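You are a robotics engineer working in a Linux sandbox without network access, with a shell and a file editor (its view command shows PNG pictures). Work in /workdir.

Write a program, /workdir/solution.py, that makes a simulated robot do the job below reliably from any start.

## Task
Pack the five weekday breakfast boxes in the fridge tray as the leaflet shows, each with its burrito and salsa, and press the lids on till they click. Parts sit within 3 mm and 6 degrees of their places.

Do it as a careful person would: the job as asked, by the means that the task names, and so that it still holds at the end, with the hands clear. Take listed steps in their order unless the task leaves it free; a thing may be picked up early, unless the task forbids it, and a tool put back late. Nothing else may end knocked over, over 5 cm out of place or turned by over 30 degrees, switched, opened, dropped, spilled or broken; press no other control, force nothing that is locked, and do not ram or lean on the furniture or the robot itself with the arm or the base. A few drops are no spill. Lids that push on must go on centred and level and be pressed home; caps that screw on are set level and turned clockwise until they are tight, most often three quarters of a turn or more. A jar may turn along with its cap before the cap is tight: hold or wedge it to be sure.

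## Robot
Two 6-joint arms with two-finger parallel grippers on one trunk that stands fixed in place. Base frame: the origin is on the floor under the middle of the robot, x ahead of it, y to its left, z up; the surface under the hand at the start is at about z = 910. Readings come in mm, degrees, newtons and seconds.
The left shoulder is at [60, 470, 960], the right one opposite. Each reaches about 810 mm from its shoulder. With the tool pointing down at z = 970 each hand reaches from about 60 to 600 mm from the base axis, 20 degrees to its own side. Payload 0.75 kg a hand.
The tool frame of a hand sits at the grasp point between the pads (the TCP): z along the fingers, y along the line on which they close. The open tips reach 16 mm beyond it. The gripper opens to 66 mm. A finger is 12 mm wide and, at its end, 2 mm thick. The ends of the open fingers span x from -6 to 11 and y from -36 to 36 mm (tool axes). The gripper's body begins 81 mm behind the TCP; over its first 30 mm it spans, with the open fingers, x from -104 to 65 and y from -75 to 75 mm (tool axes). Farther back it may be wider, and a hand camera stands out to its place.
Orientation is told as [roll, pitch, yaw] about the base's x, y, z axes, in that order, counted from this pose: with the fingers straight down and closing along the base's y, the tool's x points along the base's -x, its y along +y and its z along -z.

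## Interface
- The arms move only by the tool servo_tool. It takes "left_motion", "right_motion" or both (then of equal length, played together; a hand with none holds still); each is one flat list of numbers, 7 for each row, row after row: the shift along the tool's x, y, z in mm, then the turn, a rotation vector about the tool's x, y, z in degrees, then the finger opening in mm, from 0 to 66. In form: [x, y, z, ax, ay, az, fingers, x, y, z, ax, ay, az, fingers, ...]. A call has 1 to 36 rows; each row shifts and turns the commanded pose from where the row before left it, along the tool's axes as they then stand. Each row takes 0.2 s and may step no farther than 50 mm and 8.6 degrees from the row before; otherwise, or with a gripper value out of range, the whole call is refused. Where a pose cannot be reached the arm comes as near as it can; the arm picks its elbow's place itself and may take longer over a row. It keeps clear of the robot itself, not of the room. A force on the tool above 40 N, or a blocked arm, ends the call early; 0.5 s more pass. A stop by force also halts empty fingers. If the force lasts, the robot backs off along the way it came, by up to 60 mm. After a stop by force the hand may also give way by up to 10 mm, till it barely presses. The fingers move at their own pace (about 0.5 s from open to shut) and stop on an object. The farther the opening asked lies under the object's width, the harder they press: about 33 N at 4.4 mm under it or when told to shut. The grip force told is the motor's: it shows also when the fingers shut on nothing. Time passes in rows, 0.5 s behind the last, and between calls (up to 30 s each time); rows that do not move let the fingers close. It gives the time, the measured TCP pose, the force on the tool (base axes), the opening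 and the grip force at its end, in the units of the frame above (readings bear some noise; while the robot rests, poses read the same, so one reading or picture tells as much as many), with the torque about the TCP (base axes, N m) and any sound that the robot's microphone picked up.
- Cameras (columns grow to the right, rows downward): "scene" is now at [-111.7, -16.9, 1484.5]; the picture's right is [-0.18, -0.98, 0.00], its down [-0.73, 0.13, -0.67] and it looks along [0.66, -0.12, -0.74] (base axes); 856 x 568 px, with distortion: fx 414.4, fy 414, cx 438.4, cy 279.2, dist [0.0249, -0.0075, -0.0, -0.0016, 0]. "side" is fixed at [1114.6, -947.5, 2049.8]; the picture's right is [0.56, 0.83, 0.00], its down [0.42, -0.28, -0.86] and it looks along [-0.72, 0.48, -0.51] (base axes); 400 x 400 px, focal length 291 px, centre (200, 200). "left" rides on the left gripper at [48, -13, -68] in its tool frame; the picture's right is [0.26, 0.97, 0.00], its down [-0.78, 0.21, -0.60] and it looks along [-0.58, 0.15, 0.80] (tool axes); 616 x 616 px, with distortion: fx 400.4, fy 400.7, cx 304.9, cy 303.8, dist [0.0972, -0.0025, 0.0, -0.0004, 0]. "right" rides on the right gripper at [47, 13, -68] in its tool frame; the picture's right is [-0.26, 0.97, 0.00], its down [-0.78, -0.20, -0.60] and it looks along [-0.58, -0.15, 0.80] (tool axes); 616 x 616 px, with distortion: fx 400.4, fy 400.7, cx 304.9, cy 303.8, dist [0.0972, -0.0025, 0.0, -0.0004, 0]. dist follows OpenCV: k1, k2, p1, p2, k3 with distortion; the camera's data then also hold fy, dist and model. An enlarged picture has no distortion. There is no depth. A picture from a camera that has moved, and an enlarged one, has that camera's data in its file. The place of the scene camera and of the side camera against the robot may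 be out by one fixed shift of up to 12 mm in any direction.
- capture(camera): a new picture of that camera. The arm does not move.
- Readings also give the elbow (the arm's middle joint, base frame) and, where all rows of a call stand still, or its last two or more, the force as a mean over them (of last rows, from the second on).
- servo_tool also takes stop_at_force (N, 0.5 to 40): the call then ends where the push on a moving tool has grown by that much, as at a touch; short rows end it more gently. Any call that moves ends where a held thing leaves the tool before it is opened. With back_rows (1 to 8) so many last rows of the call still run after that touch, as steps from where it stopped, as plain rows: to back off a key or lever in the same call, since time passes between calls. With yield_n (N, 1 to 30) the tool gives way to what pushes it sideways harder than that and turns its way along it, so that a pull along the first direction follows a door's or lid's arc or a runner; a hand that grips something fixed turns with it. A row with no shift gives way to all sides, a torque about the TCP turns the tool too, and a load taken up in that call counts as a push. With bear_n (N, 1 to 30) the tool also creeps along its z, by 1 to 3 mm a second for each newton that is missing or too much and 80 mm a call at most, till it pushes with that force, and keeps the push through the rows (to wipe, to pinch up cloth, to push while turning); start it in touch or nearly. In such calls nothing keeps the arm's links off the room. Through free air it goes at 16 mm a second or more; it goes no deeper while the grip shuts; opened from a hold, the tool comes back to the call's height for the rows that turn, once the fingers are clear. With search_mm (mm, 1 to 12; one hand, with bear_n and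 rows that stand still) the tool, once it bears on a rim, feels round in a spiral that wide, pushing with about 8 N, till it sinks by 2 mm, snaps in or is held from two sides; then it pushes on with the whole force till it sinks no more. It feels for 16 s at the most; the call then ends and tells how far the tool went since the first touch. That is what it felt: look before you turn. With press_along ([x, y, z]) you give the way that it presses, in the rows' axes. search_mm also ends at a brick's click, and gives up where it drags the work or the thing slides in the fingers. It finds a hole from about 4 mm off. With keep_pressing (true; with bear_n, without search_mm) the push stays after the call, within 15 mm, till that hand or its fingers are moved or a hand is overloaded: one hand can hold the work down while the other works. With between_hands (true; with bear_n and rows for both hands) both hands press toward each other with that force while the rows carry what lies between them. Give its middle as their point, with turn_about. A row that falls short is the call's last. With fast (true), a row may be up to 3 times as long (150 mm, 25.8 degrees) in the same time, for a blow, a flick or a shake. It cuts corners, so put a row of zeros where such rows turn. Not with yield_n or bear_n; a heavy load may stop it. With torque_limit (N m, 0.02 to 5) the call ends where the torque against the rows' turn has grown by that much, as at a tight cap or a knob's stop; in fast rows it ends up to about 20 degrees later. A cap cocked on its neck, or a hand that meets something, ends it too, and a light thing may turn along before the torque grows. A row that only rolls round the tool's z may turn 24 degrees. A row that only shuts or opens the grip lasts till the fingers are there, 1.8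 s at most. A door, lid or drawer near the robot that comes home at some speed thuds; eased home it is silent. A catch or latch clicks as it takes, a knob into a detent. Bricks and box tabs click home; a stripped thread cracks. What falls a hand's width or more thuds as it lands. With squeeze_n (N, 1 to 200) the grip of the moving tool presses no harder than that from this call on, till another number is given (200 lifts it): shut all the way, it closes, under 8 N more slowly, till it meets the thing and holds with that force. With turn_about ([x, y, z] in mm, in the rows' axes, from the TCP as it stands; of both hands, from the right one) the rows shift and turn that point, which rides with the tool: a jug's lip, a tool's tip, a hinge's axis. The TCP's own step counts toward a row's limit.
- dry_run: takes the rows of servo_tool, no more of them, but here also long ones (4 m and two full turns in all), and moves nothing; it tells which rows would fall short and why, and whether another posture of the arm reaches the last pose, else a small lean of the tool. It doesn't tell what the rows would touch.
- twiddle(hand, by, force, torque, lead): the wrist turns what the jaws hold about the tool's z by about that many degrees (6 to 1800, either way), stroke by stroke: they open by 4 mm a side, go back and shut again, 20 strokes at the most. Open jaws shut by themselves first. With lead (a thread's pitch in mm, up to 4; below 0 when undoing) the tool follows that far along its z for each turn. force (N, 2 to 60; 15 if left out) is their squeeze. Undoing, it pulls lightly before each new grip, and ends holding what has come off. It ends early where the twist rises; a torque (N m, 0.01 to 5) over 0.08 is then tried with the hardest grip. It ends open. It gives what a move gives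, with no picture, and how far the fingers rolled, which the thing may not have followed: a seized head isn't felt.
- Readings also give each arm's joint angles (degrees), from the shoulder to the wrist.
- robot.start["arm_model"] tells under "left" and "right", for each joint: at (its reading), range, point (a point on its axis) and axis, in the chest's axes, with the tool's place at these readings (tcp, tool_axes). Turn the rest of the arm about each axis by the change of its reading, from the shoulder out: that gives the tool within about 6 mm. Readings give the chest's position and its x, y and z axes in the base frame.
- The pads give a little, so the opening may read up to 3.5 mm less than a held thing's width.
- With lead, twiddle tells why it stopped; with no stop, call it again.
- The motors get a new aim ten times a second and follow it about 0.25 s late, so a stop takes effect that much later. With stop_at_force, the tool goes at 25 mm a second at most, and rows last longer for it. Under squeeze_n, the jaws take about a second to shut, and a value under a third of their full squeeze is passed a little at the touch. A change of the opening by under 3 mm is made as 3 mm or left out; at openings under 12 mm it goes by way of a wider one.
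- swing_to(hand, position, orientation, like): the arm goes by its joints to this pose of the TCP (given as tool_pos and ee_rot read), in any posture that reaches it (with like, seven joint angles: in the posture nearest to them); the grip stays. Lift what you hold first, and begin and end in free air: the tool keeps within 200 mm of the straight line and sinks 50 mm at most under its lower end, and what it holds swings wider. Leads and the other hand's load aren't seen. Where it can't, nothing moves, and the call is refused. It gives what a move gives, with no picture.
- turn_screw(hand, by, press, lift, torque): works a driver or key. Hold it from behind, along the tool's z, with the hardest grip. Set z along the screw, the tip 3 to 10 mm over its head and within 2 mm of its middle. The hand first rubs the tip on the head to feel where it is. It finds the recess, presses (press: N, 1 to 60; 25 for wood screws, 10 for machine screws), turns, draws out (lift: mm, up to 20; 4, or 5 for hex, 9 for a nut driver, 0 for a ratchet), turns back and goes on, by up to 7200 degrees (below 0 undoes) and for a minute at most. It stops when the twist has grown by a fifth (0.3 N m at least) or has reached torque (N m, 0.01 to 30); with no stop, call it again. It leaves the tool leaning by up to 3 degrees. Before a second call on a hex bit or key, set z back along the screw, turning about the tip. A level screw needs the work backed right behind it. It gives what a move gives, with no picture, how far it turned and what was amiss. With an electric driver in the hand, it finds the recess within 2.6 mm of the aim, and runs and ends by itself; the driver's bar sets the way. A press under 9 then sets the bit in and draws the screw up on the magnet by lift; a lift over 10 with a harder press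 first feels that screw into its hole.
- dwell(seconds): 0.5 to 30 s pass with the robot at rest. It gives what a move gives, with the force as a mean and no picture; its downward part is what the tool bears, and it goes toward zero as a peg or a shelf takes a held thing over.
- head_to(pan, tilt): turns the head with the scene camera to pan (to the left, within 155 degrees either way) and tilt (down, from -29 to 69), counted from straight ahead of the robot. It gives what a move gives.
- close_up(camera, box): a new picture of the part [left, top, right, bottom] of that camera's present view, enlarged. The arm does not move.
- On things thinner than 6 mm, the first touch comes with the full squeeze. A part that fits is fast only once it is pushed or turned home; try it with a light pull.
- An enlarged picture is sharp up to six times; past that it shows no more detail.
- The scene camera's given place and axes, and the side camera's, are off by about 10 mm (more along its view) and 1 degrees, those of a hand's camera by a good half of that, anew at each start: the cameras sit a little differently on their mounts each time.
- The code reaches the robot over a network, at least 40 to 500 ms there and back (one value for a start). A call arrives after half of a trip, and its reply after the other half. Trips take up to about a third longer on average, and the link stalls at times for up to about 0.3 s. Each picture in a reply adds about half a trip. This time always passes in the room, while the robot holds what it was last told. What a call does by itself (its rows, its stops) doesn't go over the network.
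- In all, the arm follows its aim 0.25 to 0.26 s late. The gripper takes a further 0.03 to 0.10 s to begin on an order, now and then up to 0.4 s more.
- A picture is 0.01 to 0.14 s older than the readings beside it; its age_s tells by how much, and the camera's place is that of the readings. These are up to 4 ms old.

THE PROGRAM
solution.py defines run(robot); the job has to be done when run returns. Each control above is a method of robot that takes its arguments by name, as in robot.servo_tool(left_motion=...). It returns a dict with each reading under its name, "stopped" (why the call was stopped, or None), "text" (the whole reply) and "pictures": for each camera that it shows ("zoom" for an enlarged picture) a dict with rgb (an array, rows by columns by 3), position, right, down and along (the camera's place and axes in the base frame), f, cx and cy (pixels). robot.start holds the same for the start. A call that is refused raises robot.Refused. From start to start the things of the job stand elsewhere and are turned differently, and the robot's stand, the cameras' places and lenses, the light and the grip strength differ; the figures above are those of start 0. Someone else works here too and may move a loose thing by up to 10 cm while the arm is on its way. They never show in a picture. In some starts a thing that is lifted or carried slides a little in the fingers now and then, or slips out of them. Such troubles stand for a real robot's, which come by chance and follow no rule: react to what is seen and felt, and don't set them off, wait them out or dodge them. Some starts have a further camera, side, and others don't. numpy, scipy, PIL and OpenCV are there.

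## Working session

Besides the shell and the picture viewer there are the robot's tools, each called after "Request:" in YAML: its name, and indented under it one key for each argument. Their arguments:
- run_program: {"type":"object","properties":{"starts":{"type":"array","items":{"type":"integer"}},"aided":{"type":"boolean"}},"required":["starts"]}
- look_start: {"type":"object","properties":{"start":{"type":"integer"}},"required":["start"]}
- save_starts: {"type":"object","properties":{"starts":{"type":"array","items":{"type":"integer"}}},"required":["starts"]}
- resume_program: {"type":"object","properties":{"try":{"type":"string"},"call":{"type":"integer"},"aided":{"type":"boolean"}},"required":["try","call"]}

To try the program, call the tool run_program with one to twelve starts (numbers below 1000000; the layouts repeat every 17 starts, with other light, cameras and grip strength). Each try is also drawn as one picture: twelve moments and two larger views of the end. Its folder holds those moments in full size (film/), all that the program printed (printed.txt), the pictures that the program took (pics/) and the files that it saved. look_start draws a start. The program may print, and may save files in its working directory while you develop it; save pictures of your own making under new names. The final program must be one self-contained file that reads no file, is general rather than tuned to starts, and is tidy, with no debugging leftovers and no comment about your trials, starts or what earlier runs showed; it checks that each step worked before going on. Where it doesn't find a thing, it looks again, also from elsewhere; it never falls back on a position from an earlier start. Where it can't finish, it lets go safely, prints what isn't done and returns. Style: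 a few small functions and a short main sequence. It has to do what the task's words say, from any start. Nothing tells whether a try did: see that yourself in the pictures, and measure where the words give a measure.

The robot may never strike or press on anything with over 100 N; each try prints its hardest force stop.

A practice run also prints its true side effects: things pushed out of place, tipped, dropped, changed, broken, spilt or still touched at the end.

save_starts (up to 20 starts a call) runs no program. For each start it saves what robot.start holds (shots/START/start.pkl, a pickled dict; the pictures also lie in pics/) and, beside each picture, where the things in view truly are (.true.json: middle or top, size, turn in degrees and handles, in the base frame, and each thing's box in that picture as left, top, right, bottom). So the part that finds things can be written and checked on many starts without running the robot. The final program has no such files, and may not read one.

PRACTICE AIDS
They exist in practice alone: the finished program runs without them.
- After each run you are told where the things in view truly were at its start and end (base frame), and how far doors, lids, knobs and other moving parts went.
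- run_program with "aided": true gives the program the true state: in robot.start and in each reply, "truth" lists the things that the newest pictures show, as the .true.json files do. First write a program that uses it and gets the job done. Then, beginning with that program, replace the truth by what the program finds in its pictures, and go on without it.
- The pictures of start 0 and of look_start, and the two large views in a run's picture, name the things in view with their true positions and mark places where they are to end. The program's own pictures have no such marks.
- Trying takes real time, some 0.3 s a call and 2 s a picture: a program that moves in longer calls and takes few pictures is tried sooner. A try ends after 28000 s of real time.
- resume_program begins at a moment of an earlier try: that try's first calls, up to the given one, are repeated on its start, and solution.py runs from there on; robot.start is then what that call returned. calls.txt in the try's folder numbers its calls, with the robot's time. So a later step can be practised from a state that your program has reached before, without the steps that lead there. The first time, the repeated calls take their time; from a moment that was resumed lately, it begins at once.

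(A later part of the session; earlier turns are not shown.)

```bash
cd /workdir; cat p/e_find.py p/f_plan.py
```

```text
# ---------------------------------------------------------------- finding parts

HUE_RANGE = {'red': (-12, 13), 'orange': (14, 34), 'yellow': (37, 62), 'green': (105, 150), 'blue': (211, 232)}
# The coloured patch of each kind: half length, half width and the height at which to look for it.
PATCH = {'tray': (10.6, 29, 15), 'box': (83, 29, 18), 'burrito': (BAND, 21, 33), 'cup': (18, 18, 38),
         'lid': (86, 32, 14)}
LEANING = {'box': (4, 4), 'burrito': (1, 6), 'cup': (1, 1), 'lid': (3, 3)}     # roll and pitch on other things
CELL = 2.0
COUNTER = (255, 870)


def corners(kind):
    length, width, height = SIZE[kind]
    return np.array([(x, y, z) for x in (length, -length) for y in (width, -width) for z in (0, height)])


def colour_map(view, hue):
    angle, saturation, value = cv2.split(cv2.cvtColor(view.rgb, cv2.COLOR_RGB2HSV))
    if hue == 'clear':
        blueness = 8 * (view.rgb[..., 2] - view.rgb[..., 0]) / (view.rgb.mean(2) + 15)
        return np.where(saturation < .35, blueness, np.median(blueness[saturation < .35]))
    low, high = HUE_RANGE[hue]
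    return ((saturation - .33) / .12).clip(0, 1) * ((angle - low) % 360 < high - low) * (value > 20)


def patches(world, view, kind, hue, mask):
    """Where a patch of this kind and hue stands out in a plan view of the picture, best first."""
    length, width, height = PATCH[kind]
    camera, n = world.camera(view), 321
    axis = camera[:3, 2]
    centre = camera[:3, 3] + axis * (camera[2, 3] - TABLE - height) / max(-axis[2], .7)
    steps = (np.arange(n) - n // 2) * CELL
    grid = np.stack(np.broadcast_arrays(centre[0] + steps, centre[1] + steps[:, None], TABLE + height), -1)
    uv = view.project(apply(inv(camera), grid))
    seen = sample(mask, uv, cv2.INTER_NEAREST).astype(np.float32)
    plan = np.dstack([sample(colour_map(view, hue), uv) * seen, seen])
    if hue != 'clear' and plan[..., 0].sum() * CELL ** 2 < length * width:
        return []
    best, yaws = np.zeros((n, n), np.float32), np.zeros((n, n))
    for yaw in [0] if kind == 'cup' else range(0, 180, 5):
        M = cv2.getRotationMatrix2D((n // 2, n // 2), yaw, 1)
        turned = cv2.warpAffine(plan, M, (n, n))
        sizes = [tuple(2 * round((half + rim) / CELL) + 1 for half in (length, width)) for rim in (-1, 3, 11)]
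        inner, gap, outer = [cv2.boxFilter(turned, -1, size, normalize=False) for size in sizes]
        ring, share = outer - gap, inner[..., 1] / np.prod(sizes[0])
        score = (inner[..., 0] / (inner[..., 1] + 10) - ring[..., 0] / (ring[..., 1] + 10)) * share ** .5
        score = cv2.warpAffine(score * (share > .5), M, (n, n), flags=cv2.WARP_INVERSE_MAP | cv2.INTER_LINEAR)
        yaws[score > best], best = yaw, np.maximum(score, best)
    found, best = [], best * (grid[..., 0] > COUNTER[0])
    while best.max() > .3 and len(found) < 6:
        at = np.unravel_index(best.argmax(), best.shape)
        found.append(pose([*grid[at][:2], TABLE], turn(2, yaws[at])))
        local = abs(apply(inv(found[-1]), grid))
        best[(local[..., 0] < length + 15) & (local[..., 1] < width + 15)] = 0
    return found


def tray_guesses(world, view, mask):
    """Tray poses from pairs of day labels."""
    labels = [(day, T[:3, 3]) for day, hue in enumerate(LEAFLET['box'])
              for T in patches(world, view, 'tray', hue, mask)[:2]]
    for first, a in labels:
        for second, b in labels:
            if second > first and abs(norm(a - b) / (second - first) / PITCH - 1) < .1:
                R = turn(2, np.degrees(np.arctan2(*(a - b)[1::-1])) - 90)
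                middle = [np.mean(LABELS), (2 - (first + second) / 2) * PITCH, 0]
                yield pose((a + b) / 2 - R @ middle, R), resting(4, 4)


def foil(view, fit):
    """How much both ends of a supposed burrito look like crinkled foil."""
    x, y = np.meshgrid(np.arange(25, 44, 1.5), np.arange(-13, 14, 1.5))
    scores = []
    for s in (1, -1):
        uv = view.project(apply(fit.T, np.stack([s * x, y, 21 + np.sqrt(21 ** 2 - y * y)], -1)))
        if view.shows(uv.reshape(-1, 2)).mean() > .9:
            rgb = sample(view.rgb, uv)
            grey = rgb.min(2) > .6 * rgb.max(2)
            scores.append((abs(np.diff(np.log(rgb.mean(2) + 15), axis=1)) * grey[:, 1:]).mean())
    return min(scores, default=0)


def saturation(view, fit):
    """How strongly coloured the inside of a supposed lid is."""
    uv = view.project(apply(fit.T, hull_points('lid') * [.8, .6, 0] + [0, 0, 14]))
    rgb = sample(view.rgb, uv[None, view.shows(uv)])[0] + 5
    return np.median(1 - rgb.min(1) / rgb.max(1))


def merit(view, part, fit):
    """How well a fit shows this part; zero if it does not."""
    if fit.match < .72 or fit.share < (.25 if part.kind == 'tray' else .55):
        return 0
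    if part.kind == 'burrito':
        return fit.match + 5 * foil(view, fit)
    if part.kind == 'lid' and saturation(view, fit) > .3:
        return 0
    if part.kind in ('box', 'lid'):
        divider = fit.edges[:, 9:].min(1) > 0
        sides = [fit.good[(fit.edges[:, axis] == s) & ~divider] for axis in (6, 7) for s in (1, -1)]
        shown = [side.mean() for side in sides if len(side) >= 6]
        if len(shown) < 3 or min(shown) < .4 or (part.kind == 'box' and fit.good[divider].sum() < 7):
            return 0
    return fit.good.sum()


def adopt(world, view, part, guesses):
    """Takes the best of some guessed poses as the part's, if the picture bears it out and no like part is there."""
    best = (0,)
    for T, doubt in guesses:
        world.put(part, T, doubt)
        fit = world.fit(view, part)
        best = max(best, (merit(view, part, fit), T, doubt, fit), key=lambda entry: entry[0])
    part.base = None
    if best[0]:
        world.put(part, best[1], best[2] + resting(100, 30))
        world.absorb(view, part, best[3])
        if any(other is not part and other.kind == part.kind and norm((world.pose(other) - world.pose(part))[:2, 3]) < 25
               for other in world.standing()):
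            part.base = None


def part_guesses(world, view, kind, T):
    """Poses for a patch at T, with their doubts: on the counter, or, if it has fallen there, on other things."""
    eye = world.camera(view)[:3, 3]
    for height, yaw in product((0, 7, 15, 26, 37, 48), {'box': (0, 180), 'burrito': (0, 90)}.get(kind, (0,))):
        shift = (eye - T[:3, 3]) * [1, 1, 0] * height / (eye[2] - TABLE - PATCH[kind][2]) + [0, 0, height]
        guess = pose(shift) @ T @ pose([0, 0, 0], turn(2, yaw))
        tops = [world.pose(other)[2, 3] + SIZE[other.kind][2] - TABLE for other in beneath(world, kind, guess, -2.5)]
        if height == 0:
            yield guess, resting(4, 4)
        elif height < max(tops, default=0) + 5:
            yield guess, np.array([4, 4, 4, *LEANING[kind], 4])


def unexplained(world, view, kind, hue):
    """A mask of the picture without the known things that look like this part."""
    mask = view.free.copy()
    for other in world.known():
        if other.hand not in (None, view.hand):
            continue
        T = world.relative(view, other)
        if other.hue == hue or other.hand or kind in ('tray', 'lid'):
            view.hide(mask, apply(T, corners(other.kind)), 0)
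        elif other is world.tray:
            y = (2 - LEAFLET['box'].index(hue)) * PITCH
            view.hide(mask, apply(T, np.array(list(product(LABELS, (y - 29, y + 29), [15])))), 2)
    return mask


def discover(world, view):
    """Looks in a picture for the parts whose place is unknown."""
    if world.tray.base is None:
        adopt(world, view, world.tray, tray_guesses(world, view, unexplained(world, view, 'tray', None)))
    for kind, hue in dict.fromkeys((part.kind, part.hue) for part in world.parts[1:] if part.base is None):
        if kind == 'lid' and world.tray.base is None:         # its empty pockets look like lids
            continue
        for T in patches(world, view, kind, hue, unexplained(world, view, kind, hue)):
            missing = [p for p in world.parts if (p.kind, p.hue) == (kind, hue) and p.base is None]
            if missing:
                adopt(world, view, missing[0], list(part_guesses(world, view, kind, T)))


def track(world, view, part, leeway=None):
    """Updates a part from a picture, allowing for a move by leeway; gives the fit, None if too little shows."""
    uv = view.project(apply(world.relative(view, part), corners(part.kind)))
    if (uv.max(0) < 0).any() or (uv.min(0) > 616).any():
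        return None
    fit = world.fit(view, part)
    if fit.seen < 20:
        return None
    if fit.match < .8 and leeway is not None:
        before = world.P.copy()
        world.loosen(part, leeway)
        moved = world.fit(view, part)
        if moved.match > max(.78, fit.match + .15) and moved.share > (.15 if part.hand else .4):
            fit = moved
        else:
            world.P = before
    if fit.match > (.75 if part.hand else .6):
        world.absorb(view, part, fit)
    elif fit.match < .4 and fit.share > .6 and leeway is not None and not part.hand:
        world.lose(part, world.pose(part))
    return fit


def observe(world, view):
    """Updates the world from one picture, and gives the fits of the standing parts that it shows."""
    world.arrive(view)
    if np.trace(world.spread(view, None)[:3, :3]) > .3:
        fit = world.fit(view, None)
        if fit.match > .85:
            world.absorb(view, None, fit)
    view.hide_fingers(world.relative(view, None))
    fits = {part: track(world, view, part, resting(6, 4) if part.day is None and part is not world.tray else None)
            for part in world.standing() if part.day is None or part.kind == 'box'}
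    discover(world, view)
    return {part: fit for part, fit in fits.items() if fit and fit.match > .6}


# ---------------------------------------------------------------- planning grasps

TIP = np.array([2.5, 0, 16.2])            # the middle between the fingertips, in the tool's frame
REACH = 602.5                             # from the shoulder to the wrist, just short of a straight arm
LOWEST, HIGHEST = np.array([-170, -98, 10, -168, 14, -172]), np.array([170, 64, 165, 168, 121, 172])
OPEN = 66.0
TILTS = (-28, -15, 0, 10, 20, 28, 35, 41, 46, 51, 55)
WIDTH = {'box': 57, 'burrito': 41, 'cup': 42.5, 'lid': 57.5}   # between the fingers
DROP = {'burrito': 4.5}                   # let go this high: the fingers don't fit between it and its box
SEAT = {'box': (0, 0, 0), 'burrito': (25.5, 0, 2.5), 'cup': (-56.5, 0, 2.5), 'lid': (0, 0, 26.5)}   # in a box
SYMMETRY = {'box': [0], 'burrito': [0, 180], 'cup': range(0, 360, 10), 'lid': [0, 180]}
BODY = np.array([(x, y, z) for x in (-35, 35) for y in range(-75, 76, 25) for z in (-81, -110)]
                + [(x, y, z) for x, z in ((65, -62), (65, -85), (45, -55), (-65, -100), (-83, -97), (-101, -94),
                                          (-110, -117)) for y in (-24, 0, 24)]
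                + [(x, y, z) for x in (-38, 38) for y in (-35, 35) for z in (-150, -200, -240)], float)


@cache
def hand_points(opening):
    """Points on the hand, and the clearance that each should keep."""
    fingers = [(x, s * (opening / 2 + y), TIP[2] - d) for d in (0, 3, 6, 9, 12, 16, 20, 25, 32, 42, 56, 75)
               for x in (-2.3 - .36 * d, 7.4 + .2 * d) for y in (.1 * d, 2.3 + .43 * min(d, 50)) for s in (1, -1)]
    points = np.vstack([fingers, BODY])
    return points, np.minimum(.05 * (TIP[2] - points[:, 2]), 5)


def distance(kind, points):
    """How far points in a part's frame lie outside the part."""
    length, width, height = SIZE[kind]
    x, y, z = np.moveaxis(points, -1, 0)
    side = np.hypot(x, y) - width if kind == 'cup' else np.maximum(abs(x) - length, abs(y) - width)
    if kind != 'box':
        return np.maximum(side + 3.5 * (kind == 'lid') * (z > 10), z - height)
    wall = np.maximum(abs(side + 1 + .09 * (height - z).clip(0)) - 1, z - height)
    divider = np.maximum(np.maximum(abs(x - DIVIDER) - 1.5, z - 28), side)
    return np.minimum(np.minimum(wall, divider), np.maximum(side, z - 3))


def leaflet_span(world):
    """Between which y of the tray's frame the leaflet can stand, given the parts beside it."""
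    right, left = -260, 260
    for part in world.standing():
        points = apply(inv(world.pose(world.tray)) @ world.pose(part), hull_points(part.kind))
        for y in points[points[:, 0] > 115, 1]:
            right, left = (right, min(left, y - 8)) if y > 0 else (max(right, y + 8), left)
    return right, left


def room_distance(world, points):
    """How far points keep from the counter, the wall, the upper arms and the leaflet that leans behind the tray."""
    tray = pose([545, 0, TABLE]) if world.tray.base is None else world.pose(world.tray)
    x, y, z = np.moveaxis(apply(inv(tray), points), -1, 0)
    leaflet = np.maximum(np.maximum((108 + .3 * z - x) * .95, z - 320),
                         np.maximum(y - world.leaflet[1], world.leaflet[0] - y))
    upper_arms = norm(abs(points[..., :2]) - shoulder('left')[:2], axis=-1) - 95
    return np.min([leaflet, z, COUNTER[1] - points[..., 0], upper_arms], 0)


def clearance(world, points, skip=()):
    """The distance of each point from the nearest thing in the room."""
    least = room_distance(world, points)
    for part in world.standing():
        T = world.pose(part)
        near = (points[..., 2] < T[2, 3] + 70) & (abs(points[..., :2] - T[:2, 3]).max(-1) < max(SIZE[part.kind]) + 50)
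        if part not in skip and near.any():
            least[near] = np.minimum(least[near], distance(part.kind, apply(inv(T), points[near])))
    return least


def hull_points(kind):
    """Points round the underside of a part."""
    length, width, _ = SIZE[kind]
    return np.array([(x, y, 0) for x in np.linspace(-length, length, 9) for y in (-width, 0, width)])


class Grasp:
    """A way to hold a part: T is the tool's pose in the part's frame."""

    def __init__(self, hand, x, y, lowest, yaw, tilt, width, cost, spin=0, way=None):
        R = attitude(yaw, tilt) @ turn(2, spin)
        tip = np.array([x, y, lowest + abs(R[2]) @ [4.85, width / 2, 0]])
        self.T = pose(tip - R @ TIP, R)
        droop = 3 * (0 < width < 10) * np.sign(tip @ R[:, 1])      # a box sags from a wall that is pinched
        self.sag = twist(np.r_[tip, droop * np.cross(R[:, 1], [0, 0, 1])]) @ pose(-tip)
        self.hand, self.width, self.way = hand, width, way
        self.opening = min(width + (18 if width < 10 else 14), OPEN)
        self.cost = cost + (8 - tilt / 10 if tilt < 0 else (abs(tilt - 30) / 20) ** 2)


@cache
def grasps(kind):
    pinches = [(x, y * np.sign(yaw), z, yaw, 3, z / 4) for x in (-81, DIVIDER, 81) for y, z in ((0, 20), (10, 20), (0, 26))
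               for yaw in (90, -90) if x != DIVIDER or z == 20]
    pinches += [(x, y, 22, yaw, 3, 7) for x in (-56, 56) for y in (-28, 28) for yaw in (0, 180)]
    spots = {'box': [(x, 0, 18, yaw, WIDTH[kind], (x / 60) ** 2) for x in range(-60, 61, 15) for yaw in (0, 180)] + pinches,
             'burrito': [(3, 0, 25, 0, WIDTH[kind], 0)],
             'cup': [(0, 0, 31.5, 0, WIDTH[kind], 0)],
             'lid': [(x, 0, 13, skew, WIDTH[kind], (x / 40) ** 2 + abs(skew))
                     for x in (-60, -45, -30, 45, 60) for skew in (0, -4, 4)]}[kind]
    options = [Grasp(hand, x, y, z, yaw, tilt, width, cost)
               for hand in SIDE for x, y, z, yaw, width, cost in spots for tilt in TILTS]
    return [grasp for grasp in options if distance(kind, apply(grasp.T, hand_points(grasp.opening)[0])).min() > .9]


@cache
def wedges():
    """Ways to take a burrito out of a box: the fingers wedge in beside it and push it to the middle."""
    options = [Grasp(hand, 3, y, 25.5, 0, tilt, WIDTH['burrito'], abs(y) / 5)
               for hand, y, tilt in product(SIDE, np.arange(-4.5, 5, 1.5), TILTS)]
    for grasp in options:
        grasp.opening = 44
    return options


@cache
def presses():
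    """Ways to set the shut fingertips on the middle of a lid, the more upright the better."""
    return [Grasp(hand, 0, 0, SIZE['lid'][2], yaw, tilt, 0, tilt / 20)
            for hand in SIDE for yaw in range(0, 180, 10) for tilt in TILTS if tilt >= 0]


@cache
def rakes():
    """Ways to draw a lid nearer: hooked behind its far edge, or, farther off, pushed at its end by one finger."""
    options = []
    for hand, s in product(SIDE, (1, -1)):
        for tilt, over, skew in product((45, 50, 55, 59, 62), (9, 16), range(-40, 41, 10)):
            depth = (over - 2.5) * np.tan(np.radians(79 - tilt))
            options.append(Grasp(hand, 58 * s, 28.4 + over, 28 - depth, skew - 90, -tilt, 0,
                                 abs(skew) / 20 - min(depth, 7), way=(0, -90, 0)))
        options += [Grasp(hand, 62 * s, -8, 14, skew - 90, -tilt, OPEN - 3, 8 + abs(skew) / 10, 28 * s, (-50 * s, -42, 0))
                    for tilt in (55, 60, 64) for skew in (-10, 0, 10)]
    return [rake for rake in options if distance('lid', apply(rake.T, hand_points(rake.width + 3)[0])).min() > -1.5]


def strain(world, hand, tools):
    """What it costs an arm to bring its tool to these poses; infinite if it can't."""
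    q = world.aim(hand, tools)
    w = world.wrist(hand, tools)
    spare = REACH - norm(w, axis=-1)
    play = np.minimum(q - LOWEST, HIGHEST - q).min(-1)
    able = (spare > 0) & (play > 0) & (norm(w[..., :2], axis=-1) > 190)
    cost = 16 * np.exp(-abs(spare) / 7) + 3 * np.exp(-abs(spare) / 20) + 2 * np.exp(-abs(play) / 3)
    return np.where(able, cost, np.inf)


class Spot:
    """A place for a part, with the cost of each grasp there. picking: the fingers open wide there."""

    def __init__(self, world, part, T, options, picking, cost=0):
        self.world, self.part, self.T, self.options, self.picking = world, part, T, options, picking
        self.variants = T @ pose([0, 0, 0], turn(2, np.array(SYMMETRY[part.kind])))
        self.tools = self.variants[:, None] @ np.array([grasp.T if picking else inv(grasp.sag) @ grasp.T for grasp in options])
        self.costs, self.checked = np.full(self.tools.shape[:2], float(cost)), False
        for hand in SIDE:
            own = np.array([grasp.hand == hand for grasp in options])
            liftable = world.aim(hand, raised(self.tools[:, own], 100))[..., 4] < HIGHEST[4] + 2
            self.costs[:, own] += np.where(liftable, strain(world, hand, self.tools[:, own]), np.inf)

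    def check(self):
        """Adds the cost of coming near other things."""
        openings = np.array([grasp.opening if self.picking else grasp.width + 3 for grasp in self.options])
        for opening in set(openings):
            which = np.isfinite(self.costs) & (openings == opening)
            points, margin = hand_points(opening)
            points = apply(raised(self.tools[which], 0 if self.picking else DROP.get(self.part.kind, 0)), points)
            slack = (clearance(self.world, points, [self.part]) - margin).min(1)
            self.costs[which] += np.where(slack > -1, 2 * np.exp(-slack.clip(-1) / 2), np.inf)
        self.checked = True
        return self

    def tool(self, index):
        return self.tools[self.costs[:, index].argmin(), index]


def beneath(world, kind, T, room):
    """The standing things that, seen from above, come nearer than room to a part at T."""
    points = apply(T, hull_points(kind))
    return [other for other in world.standing()
            if distance(other.kind, apply(inv(world.pose(other)), points) * [1, 1, 0]).min() < room]


def is_free(world, part, T):
    points = apply(T, hull_points(part.kind) + [0, 0, 11])
    allowed = {part, world.tray} if T[2, 3] > TABLE + 1 else {part}
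    inside = points[:, 0].min() > COUNTER[0] + 8 and abs(points[:, 1]).max() < 530
    return inside and room_distance(world, points).min() > 10 and allowed.issuperset(beneath(world, part.kind, T, 10))


def stages(world, part):
    """Free places where a part can be set down for a new grasp: on the counter, a box also on the tray."""
    step = {'box': 30, 'burrito': 30, 'cup': 360, 'lid': 15}[part.kind]
    yaws = range(0, 360 if part.kind == 'box' else 180, step)
    side = np.sign(world.pose(part)[1, 3]) if part.hand is None else SIDE[part.hand]
    places = [(x, y) for x in (310, 350, 385) for y in range(-120, 121, 40)]
    places += [(x, side * y) for x in (360, 440, 520, 600) for y in (280, 360, 440)]
    poses = [pose([x, y, TABLE], turn(2, yaw)) for x, y in places for yaw in yaws]
    if part.kind == 'box':
        poses += [world.pose(world.tray) @ pose([x, y, 15], turn(2, s * yaw))
                  for yaw, rows in ((90, (-40, -10)), (60, (-10,)), (120, (-10,))) for s in (1, -1)
                  for x in rows for y in np.arange(-3, 4) * PITCH / 2 if yaw == 90 or y % PITCH == 0]
    return [T for T in poses if is_free(world, part, T)]


def plan(world, part, goal, legs=3):
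    """The cheapest way to the goal in up to so many carries: its cost, first grasp and first two spots."""
    boxed = any(other.kind == 'box' and world.pose(part)[2, 3] < world.pose(other)[2, 3] + 12
                for other in beneath(world, part.kind, world.pose(part), -2.5))
    options = wedges() if part.kind == 'burrito' and boxed else grasps(part.kind)
    fees = np.array([grasp.cost + 3 * world.failed.count(grasp) + 10 for grasp in options])
    start = Spot(world, part, world.pose(part), options, True).check()
    end = Spot(world, part, goal, options, False).check()
    held, final = start.costs.min(0) + fees, end.costs.min(0)
    if np.isinf(held.min() + final.min()):
        return np.inf, None, None, None
    direct = held + final
    if direct.min() < 22 or legs == 1:
        return direct.min(), options[direct.argmin()], start, end
    spots = [Spot(world, part, T, options, True) for T in stages(world, part)]
    while True:
        table = np.array([spot.costs.min(0) for spot in spots] + [final + np.inf])
        best, reached, trail = (direct.min(), [direct.argmin()], []), held, []
        for _ in range(legs - 1):
            came_by = (reached + table).argmin(1)
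            onward = (reached + table).min(1)[:, None] + table + fees
            trail.append((onward.argmin(0), came_by))
            reached = onward.min(0)
            if (reached + final).min() < best[0]:
                best = ((reached + final).min(), [(reached + final).argmin()], [])
                for left_from, grasp_before in reversed(trail):
                    best[2].insert(0, spots[left_from[best[1][0]]])
                    best[1].insert(0, grasp_before[left_from[best[1][0]]])
        unchecked = [spot for spot in best[2] if not spot.checked]
        if not unchecked:
            return best[0], options[best[1][0]], start, (best[2] + [end])[0]
        for spot in unchecked:
            spot.check()


def seats(world, kind, day):
    """Where a part belongs on this day, going by the tray's pocket and by the box that stands in it."""
    pocket = world.pose(world.tray) @ pose([8.3, (2 - day) * PITCH, 6])
    box = pocket if kind == 'box' else world.pose(world.filled('box', day))
    return [T @ pose(SEAT[kind]) for T in (box if kind == 'lid' else pocket, box)]


def goal_pose(world, kind, day):
    return between(*seats(world, kind, day), .5)
```

```bash
cd /workdir; cat p/g_move.py p/h_look.py
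```

```text
# ---------------------------------------------------------------- moving an arm

GIVE = np.array([.2, .15, .09, .3, .3, .3])          # how far each joint yields, in degrees per N m
FRICTION = np.array([.15, .17, .12, .2, .17, .22])    # how far each trails its command, unloaded
MOST = np.array([.3, .5, 2, .4, 1, .5])               # the largest miss that is put down to such lag
ENDS = np.array([(-174, -103, 14, -174, -104, -174.5), (174, 69, 177, 174, 124.8, 174.5)])     # of the joints
TUCKED = np.array([0, 0, 92, 0, 70, 0])
SAFE = TABLE + 80                                    # nothing on the counter stands as high as this


def torques(hand, q, push):
    """The joints' load from the arm's weight, and from pushing on something with the tool."""
    T, axes, points = chain(hand, q)
    elbow, centre, z = points[2], points[3], T[:3, 2]
    masses = [(.8, .3 * points[1] + .7 * elbow, 2), (.73, .35 * elbow + .65 * centre, 3), (.12, centre + 50 * z, 5),
              (.85, centre + 115 * z - 12 * T[:3, 0], 6)]
    loads = [(at, [0, 0, -9.81 * mass], count) for mass, at, count in masses] + [(T[:3, 3], -np.asarray(push), 6)]
    return sum((axes * np.cross(at - points, force)).sum(1) * (np.arange(6) < count) for at, force, count in loads) / 1e3


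def eased(count):
    return (1 - np.cos(np.pi * np.arange(1, count + 1) / count)) / 2


def between(A, B, share):
    R = cv2.Rodrigues(np.radians(untwist(inv(A) @ B)[3:]) * share)[0]
    return pose(A[:3, 3] + share * (B[:3, 3] - A[:3, 3]), A[:3, :3] @ R)


def fewest_moves(J, miss, exact):
    """Joint changes that undo a miss; each joint that moves brings an error of its own, so few do."""
    best = (np.inf,)
    for use in product((0, 1), (1,), *[(0, 1)] * 4):
        A = J * use
        step = np.linalg.solve(A.T @ A + np.eye(6) / 2, exact * use / 2 - A.T @ miss)
        cost = norm(miss + J @ step) ** 2 + np.dot(use, [1.2, 0, 1.2, .4, .3, .2]) + norm(step - exact) ** 2 / 2
        if sum(use) > 1 and cost < best[0]:
            best = (cost, step * [1, abs(step[1]) > .4, 1, 1, 1, 1])
    return best[1]


class Trouble(Exception):
    """A step did not go as planned."""


class Arm:
    """Drives one arm by true tool poses, making up for its sag and for the friction in its joints."""

    def __init__(self, robot, world, hand):
        self.robot, self.world, self.hand = robot, world, hand
        self.reply, self.q = robot.start, joints(robot.start, hand)
        self.sent = None                  # the commanded pose; None while it is not known
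        self.opening, self.view = OPEN, None
        self.origin = None                # the pose at which the load was taken up
        self.trim = np.zeros((2, 6))      # the lag that the model misses, for each sense and joint

    def call(self, name, **arguments):
        try:
            reply = getattr(self.robot, name)(**arguments)
        except self.robot.Refused as refusal:
            raise Trouble(refusal) from None
        self.world.clicks += any(sound in reply['text'] for sound in ('snap', 'click'))
        if name != 'capture':
            self.reply, self.q = reply, joints(reply, self.hand)
        return reply

    def read(self, name):
        return self.reply[f'{self.hand}_{name}']

    def pose(self):
        return self.world.tool(self.hand, self.q)

    def load(self):
        return next((part for part in self.world.known() if part.hand == self.hand), None)

    def command(self, q, sense=0, push=(0, 0, 0)):
        """The angles to ask for to bring the joints to q, moving in these senses (0: staying put)."""
        load = torques(self.hand, q, push)
        trim = (self.trim[0] * (1 - sense) + self.trim[1] * (1 + sense)) / 2
        return (q - GIVE * load + sense * (FRICTION + .075 * abs(load)) + trim).clip(*ENDS)

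    def swing(self, q):
        """Commands these joint angles outright, which makes the commanded pose known."""
        T = forward(self.hand, q)
        self.call('swing_to', hand=self.hand, position=T[:3, 3].tolist(), like=np.insert(q, 2, 0).tolist(),
                  orientation=Rotation.from_matrix(T[:3, :3] @ DOWN).as_euler('xyz', degrees=True).tolist())
        self.sent = T

    def send(self, commands, **options):
        """Commands these joint angles one after the other (None: the same again)."""
        if self.sent is None:
            self.call('servo_tool', **{self.hand + '_motion': [*25 * self.pose()[2, :3], 0, 0, 0, self.opening]})
            self.swing(self.command(self.q))
        rows = []
        for q in commands:
            T = self.sent if q is None else forward(self.hand, q)
            step = untwist(inv(self.sent) @ T)
            count = int(max(norm(step[:3]) / 48, norm(step[3:]) / 8.3)) + 1
            way = [self.sent] + [between(self.sent, T, k / count) for k in range(1, count + 1)]
            rows += [[*untwist(inv(A) @ B), self.opening] for A, B in zip(way, way[1:])]
            self.sent = T
        for chunk in np.array_split(rows, (len(rows) + 35) // 36):
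            reply = self.call('servo_tool', **{self.hand + '_motion': chunk.ravel().tolist()}, **options)
            if reply['stopped'] or 'out of reach' in reply['text']:
                self.sent = None
                raise Trouble(reply['stopped'] or f'the {self.hand} arm fell short')

    def follow(self, path, learn=.2, push=(0, 0, 0)):
        """Moves through joint readings and ends with the joints at ease; learns how they trail."""
        commands, last, sense = [], self.q.copy(), np.zeros(6, int)
        for q in path:
            moving = abs(q - last) > .02
            sense[moving], last[moving] = np.sign(q - last)[moving], q[moving]
            commands.append(self.command(q, sense, push))
        self.send(commands + [commands[-1]] * 2 + [self.command(path[-1], 0, push)])
        share = np.where(sense, learn * np.array([1 - sense / 3, 1 + sense / 3]) * .75, .8)
        self.trim = (self.trim + share * (path[-1] - self.q).clip(-MOST, MOST)).clip(-1.5 * MOST, 1.5 * MOST)

    def probes(self):
        """The points, in the tool's frame, whose places matter most."""
        part = self.load()
        if part is None:
            return TIP + np.array([(0, 0, 0), (0, 35, 0), (0, -35, 0), (0, 0, 0)])
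        length = SIZE[part.kind][0]
        return apply(self.world.pose(part), np.array([(length, 0, 0), (-length, 0, 0), (0, 30, 0), (0, -30, 0)]))

    def misses(self, q, T):
        """How far the probes lie, at joint readings q, from their places at T."""
        return apply(self.world.tool(self.hand, q), self.probes()) - apply(T, self.probes())

    def levelled(self, T, height=0):
        """The joint readings once the shoulder alone has brought the tool to this height over T."""
        q, radius = self.q.copy(), norm((apply(T, self.probes()).mean(0) - shoulder(self.hand))[:2])
        for _ in range(4):
            q[1] += np.degrees((self.misses(q, T)[:, 2].mean() - height) / radius)
        return q

    def hover(self, T, height):
        """The pose to which the shoulder alone lifts the tool from T."""
        radius = norm((T[:3, 3] - shoulder(self.hand))[:2])
        return self.world.tool(self.hand, self.world.aim(self.hand, T) - [0, np.degrees(height / radius), 0, 0, 0, 0])

    def astray(self, T):
        """By how much the shoulder alone would miss T."""
        return norm(self.misses(self.levelled(T), T) * [1, 1, .5], axis=1).max()

    def settle(self, T, tolerance=.8):
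        """Sets the other joints so that the shoulder alone can lower the tool to T; gives the error left."""
        for attempt in range(8):
            error = self.astray(T)
            if error > 40:
                raise Trouble(f'the {self.hand} hand is far off its way')
            if error < tolerance + .1 * attempt or attempt == 7:
                return error
            q = self.levelled(T)
            miss = self.misses(q, T)
            J = np.array([(self.misses(q + e, T) - miss).ravel() for e in np.eye(6)]).T
            self.follow([self.q + fewest_moves(J, miss.ravel(), self.world.aim(self.hand, T) - q)], .6)

    def stroke(self, T, height=0, tolerance=np.inf):
        """Moves the shoulder alone to a height over T; gives the error in height that is left."""
        errors = []
        for attempt in range(4):
            way = self.levelled(T, height) - self.q
            self.follow(self.q + eased(int(abs(way[1]) / .7) + 1)[:, None] * way, .5 * (tolerance < 5))
            errors.append(self.misses(self.q, T)[:, 2].mean() - height)
            blocked = attempt and min(errors[-2:]) > 3.5 and errors[-2] - errors[-1] < 1.5
            if blocked or abs(errors[-1]) < tolerance + .6 * attempt:
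                break
        return errors[-1]

    def bear(self, force):
        """Pushes straight down on what the tool touches, swelling to this force and fading again."""
        light, full = [self.command(self.q, 0, (0, 0, -push)) for push in (force / 2, force)]
        self.send([light, full] + [None] * 4 + [light, self.command(self.q)])

    def within_reach(self, T, most=np.inf):
        """The pose, drawn level toward the shoulder if it lies too far, though by no more than most."""
        w = self.world.wrist(self.hand, T)
        short = max(norm(w[:2]) - np.sqrt(max((REACH + .5) ** 2 - w[2] ** 2, 0)), 0)
        if short > most:
            raise Trouble(f'the {self.hand} arm does not reach far enough')
        return pose([*(-short * w[:2] / norm(w[:2])), 0]) @ T

    def straight(self, A, B, step):
        count = int(max(norm(B[:3, 3] - A[:3, 3]), 4 * norm(untwist(inv(A) @ B)[3:])) / step * 1.5) + 1
        return [self.within_reach(between(A, B, share)) for share in eased(count)]

    def points(self):
        """Points on the hand, and under its load as low as that may slide, in the tool's frame."""
        part, points = self.load(), hand_points(OPEN)[0]
        if part is None:
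            return points
        return np.vstack([points, apply(self.world.pose(part), hull_points(part.kind) - [0, 0, SIZE[part.kind][0] / 4])])

    def above(self, T):
        """The pose, lifted until the hand and its load pass over everything."""
        return self.within_reach(raised(T, max(SAFE - apply(T, self.points())[:, 2].min(), 0)))

    def arcs(self, A, B):
        """Ways from A to B round the shoulder that keep a load nearly level, the plainest first."""
        ends = []
        for T in (A, B):
            w = wrist(self.hand, T)
            angles = Rotation.from_matrix(T[:3, :3] @ np.diag([1, -1, -1])).as_euler('ZXY', degrees=True)
            ends.append(np.r_[np.degrees(np.arctan2(w[1], w[0])), norm(w[:2]), w[2], angles])
        start, change = ends[0], ends[1] - ends[0]
        short = wrap(change[3])
        for draw, change[3] in product((0, 50, 110), (short, short - 360 * np.sign(short))):
            share = eased(int(max(norm(A[:3, 3] - B[:3, 3]) / 28, abs(change[3]) / 5.5, draw / 10, 4)) + 1)
            azimuth, radius, z, yaw, roll, pitch = (start + share[:, None] * change).T
            R = attitude(yaw, -pitch, roll)
            w = turn(2, azimuth)[:, :, 0] * (radius - draw * np.sin(np.pi * share))[:, None] + z[:, None] * [0, 0, 1]
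            yield pose(shoulder(self.hand) + w + HAND * R[:, :, 2], R)

    def detours(self, A, B):
        """Ways from A to B joint by joint, with the arm drawn in more and more."""
        ends = self.world.aim(self.hand, np.array([A, B]))
        for share in (0, .25, .5, .75, 1):
            stops = [ends[0], *(ends + share * (TUCKED - ends) * [0, 1, 1, 1, 1, 0]), ends[1]]
            yield [self.world.tool(self.hand, a + part * (b - a)) for a, b in zip(stops, stops[1:])
                   for part in eased(int(abs((b - a) / [2.5, 3, 4, 5, 5, 6]).max()) + 1)]

    def travel(self, T):
        """Goes up, over everything and down to T."""
        here = self.pose()
        A, B, points = self.above(here), self.above(T), self.points()
        needed = min(room_distance(self.world, apply(np.array([A, B]), points)).min() - 2, 12)
        for route in (*self.arcs(A, B), *self.detours(A, B)):
            route = np.array([A] + [self.above(stop) for stop in route])
            q = self.world.aim(self.hand, route)
            excess = np.maximum(LOWEST - q, q - HIGHEST).clip(0)
            if (excess < excess[0] + 2.5).all() and abs(np.diff(q, axis=0)).max() < 35 \
                    and room_distance(self.world, apply(route, points)).min() > needed:
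                self.trim *= .5
                way = [*self.straight(here, A, 22), *route[1:], *self.straight(B, T, 22)]
                return self.follow(self.world.aim(self.hand, np.array(way)))
        raise Trouble(f'the {self.hand} arm has no clear way')

    def fingers(self, opening, **options):
        self.opening = opening
        self.send([None] * 2, **options)

    def look(self):
        self.view = View(self.call('capture', camera=self.hand), self.reply, self.hand)
        return observe(self.world, self.view)


# ---------------------------------------------------------------- looking round

# Where each camera goes to look down on the counter: x, y on the hand's own side, z, yaw and tilt.
SURVEY = [(480, 70, 1190, -20, 40), (330, 40, 1200, -35, 30), (320, 280, 1250, -10, 30), (500, 330, 1270, 10, 38),
          (640, 380, 1260, 15, 49), (520, 520, 1270, 30, 38), (330, 500, 1250, 35, 28), (650, 480, 1190, -25, 54),
          (450, 430, 1220, -60, 30), (530, 240, 1240, -50, 40), (360, 150, 1200, -80, 28), (300, 380, 1200, -50, 25)]


def vantage(hand, x, y, z, yaw, tilt):
    """The tool's pose that puts its camera at x, y, z."""
    R = attitude(yaw, tilt)
    return pose([x, y, z] - R @ MOUNT[hand][:3, 3], R)


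def look_from(arm, x, y, z, yaw, tilt):
    s = SIDE[arm.hand]
    arm.opening = OPEN
    arm.travel(vantage(arm.hand, x, s * y, z, s * yaw, tilt))
    return arm.look()


def park(arm):
    """Takes the hand to its own side, out of the other's way."""
    s = SIDE[arm.hand]
    if s * arm.pose()[1, 3] < 380 or arm.pose()[2, 3] < 1100:
        arm.travel(vantage(arm.hand, 380, s * 440, 1230, -np.sign(arm.q[5]) * s * 30, 25))


def take_turn(arms, hand):
    for other in arms.values():
        if other.hand != hand:
            park(other)
    with suppress(Trouble):               # letting go under load shifts the commanded pose unannounced
        arms[hand].swing(arms[hand].command(arms[hand].q))
    return arms[hand]


def inspect(arm, T, height=230):
    """Looks down on a place from about this height, with as little a turn of the arm as will do."""
    world, hand = arm.world, arm.hand
    yaw, tilt, back = np.meshgrid(np.arange(-180, 180, 10), np.arange(15, 56, 5), np.arange(0, 161, 40))
    R = attitude(yaw.ravel(), tilt.ravel())
    toward = (shoulder(hand) - T[:3, 3]) * [1, 1, 0]
    eye = T[:3, 3] + [0, 0, height] + back.reshape(-1, 1) * toward / norm(toward)
    tools = pose(eye - R @ MOUNT[hand][:3, 3], R)
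    seen = apply(inv(tools @ MOUNT[hand]), T[None, :3, 3])[:, 0]
    astray = norm(seen[:, :2] / seen[:, 2:] - [0, .2], axis=1)
    cost = strain(world, hand, tools) + 12 * astray + back.ravel() / 30
    cost += abs(world.aim(hand, tools) - arm.q).max(1) / 25
    cost[room_distance(world, apply(tools, arm.points())).min(1) < 12] = np.inf
    arm.travel(tools[cost.argmin()])
    if arm.opening < OPEN:
        arm.fingers(OPEN)
    return arm.look()


def survey(arms, wanted):
    """Looks round with both hands until the wanted parts are found; False if some stay missing."""
    for views in (SURVEY[:7], SURVEY[7:]):
        for hand in SIDE:
            for view in views:
                if all(part.base is not None for part in wanted):
                    return True
                look_from(take_turn(arms, hand), *view)
    return all(part.base is not None for part in wanted)


def seek(arms, part):
    """Looks for a part from several sides where it was last, and then everywhere."""
    for aside, height in ((0, 290), (70, 220), (-70, 220)):
        if part.base is None and part.last is not None:
            arm = take_turn(arms, 'left' if part.last[1, 3] > 0 else 'right')
            inspect(arm, pose([0, aside, 0]) @ part.last, height)
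    return survey(arms, [part])
```

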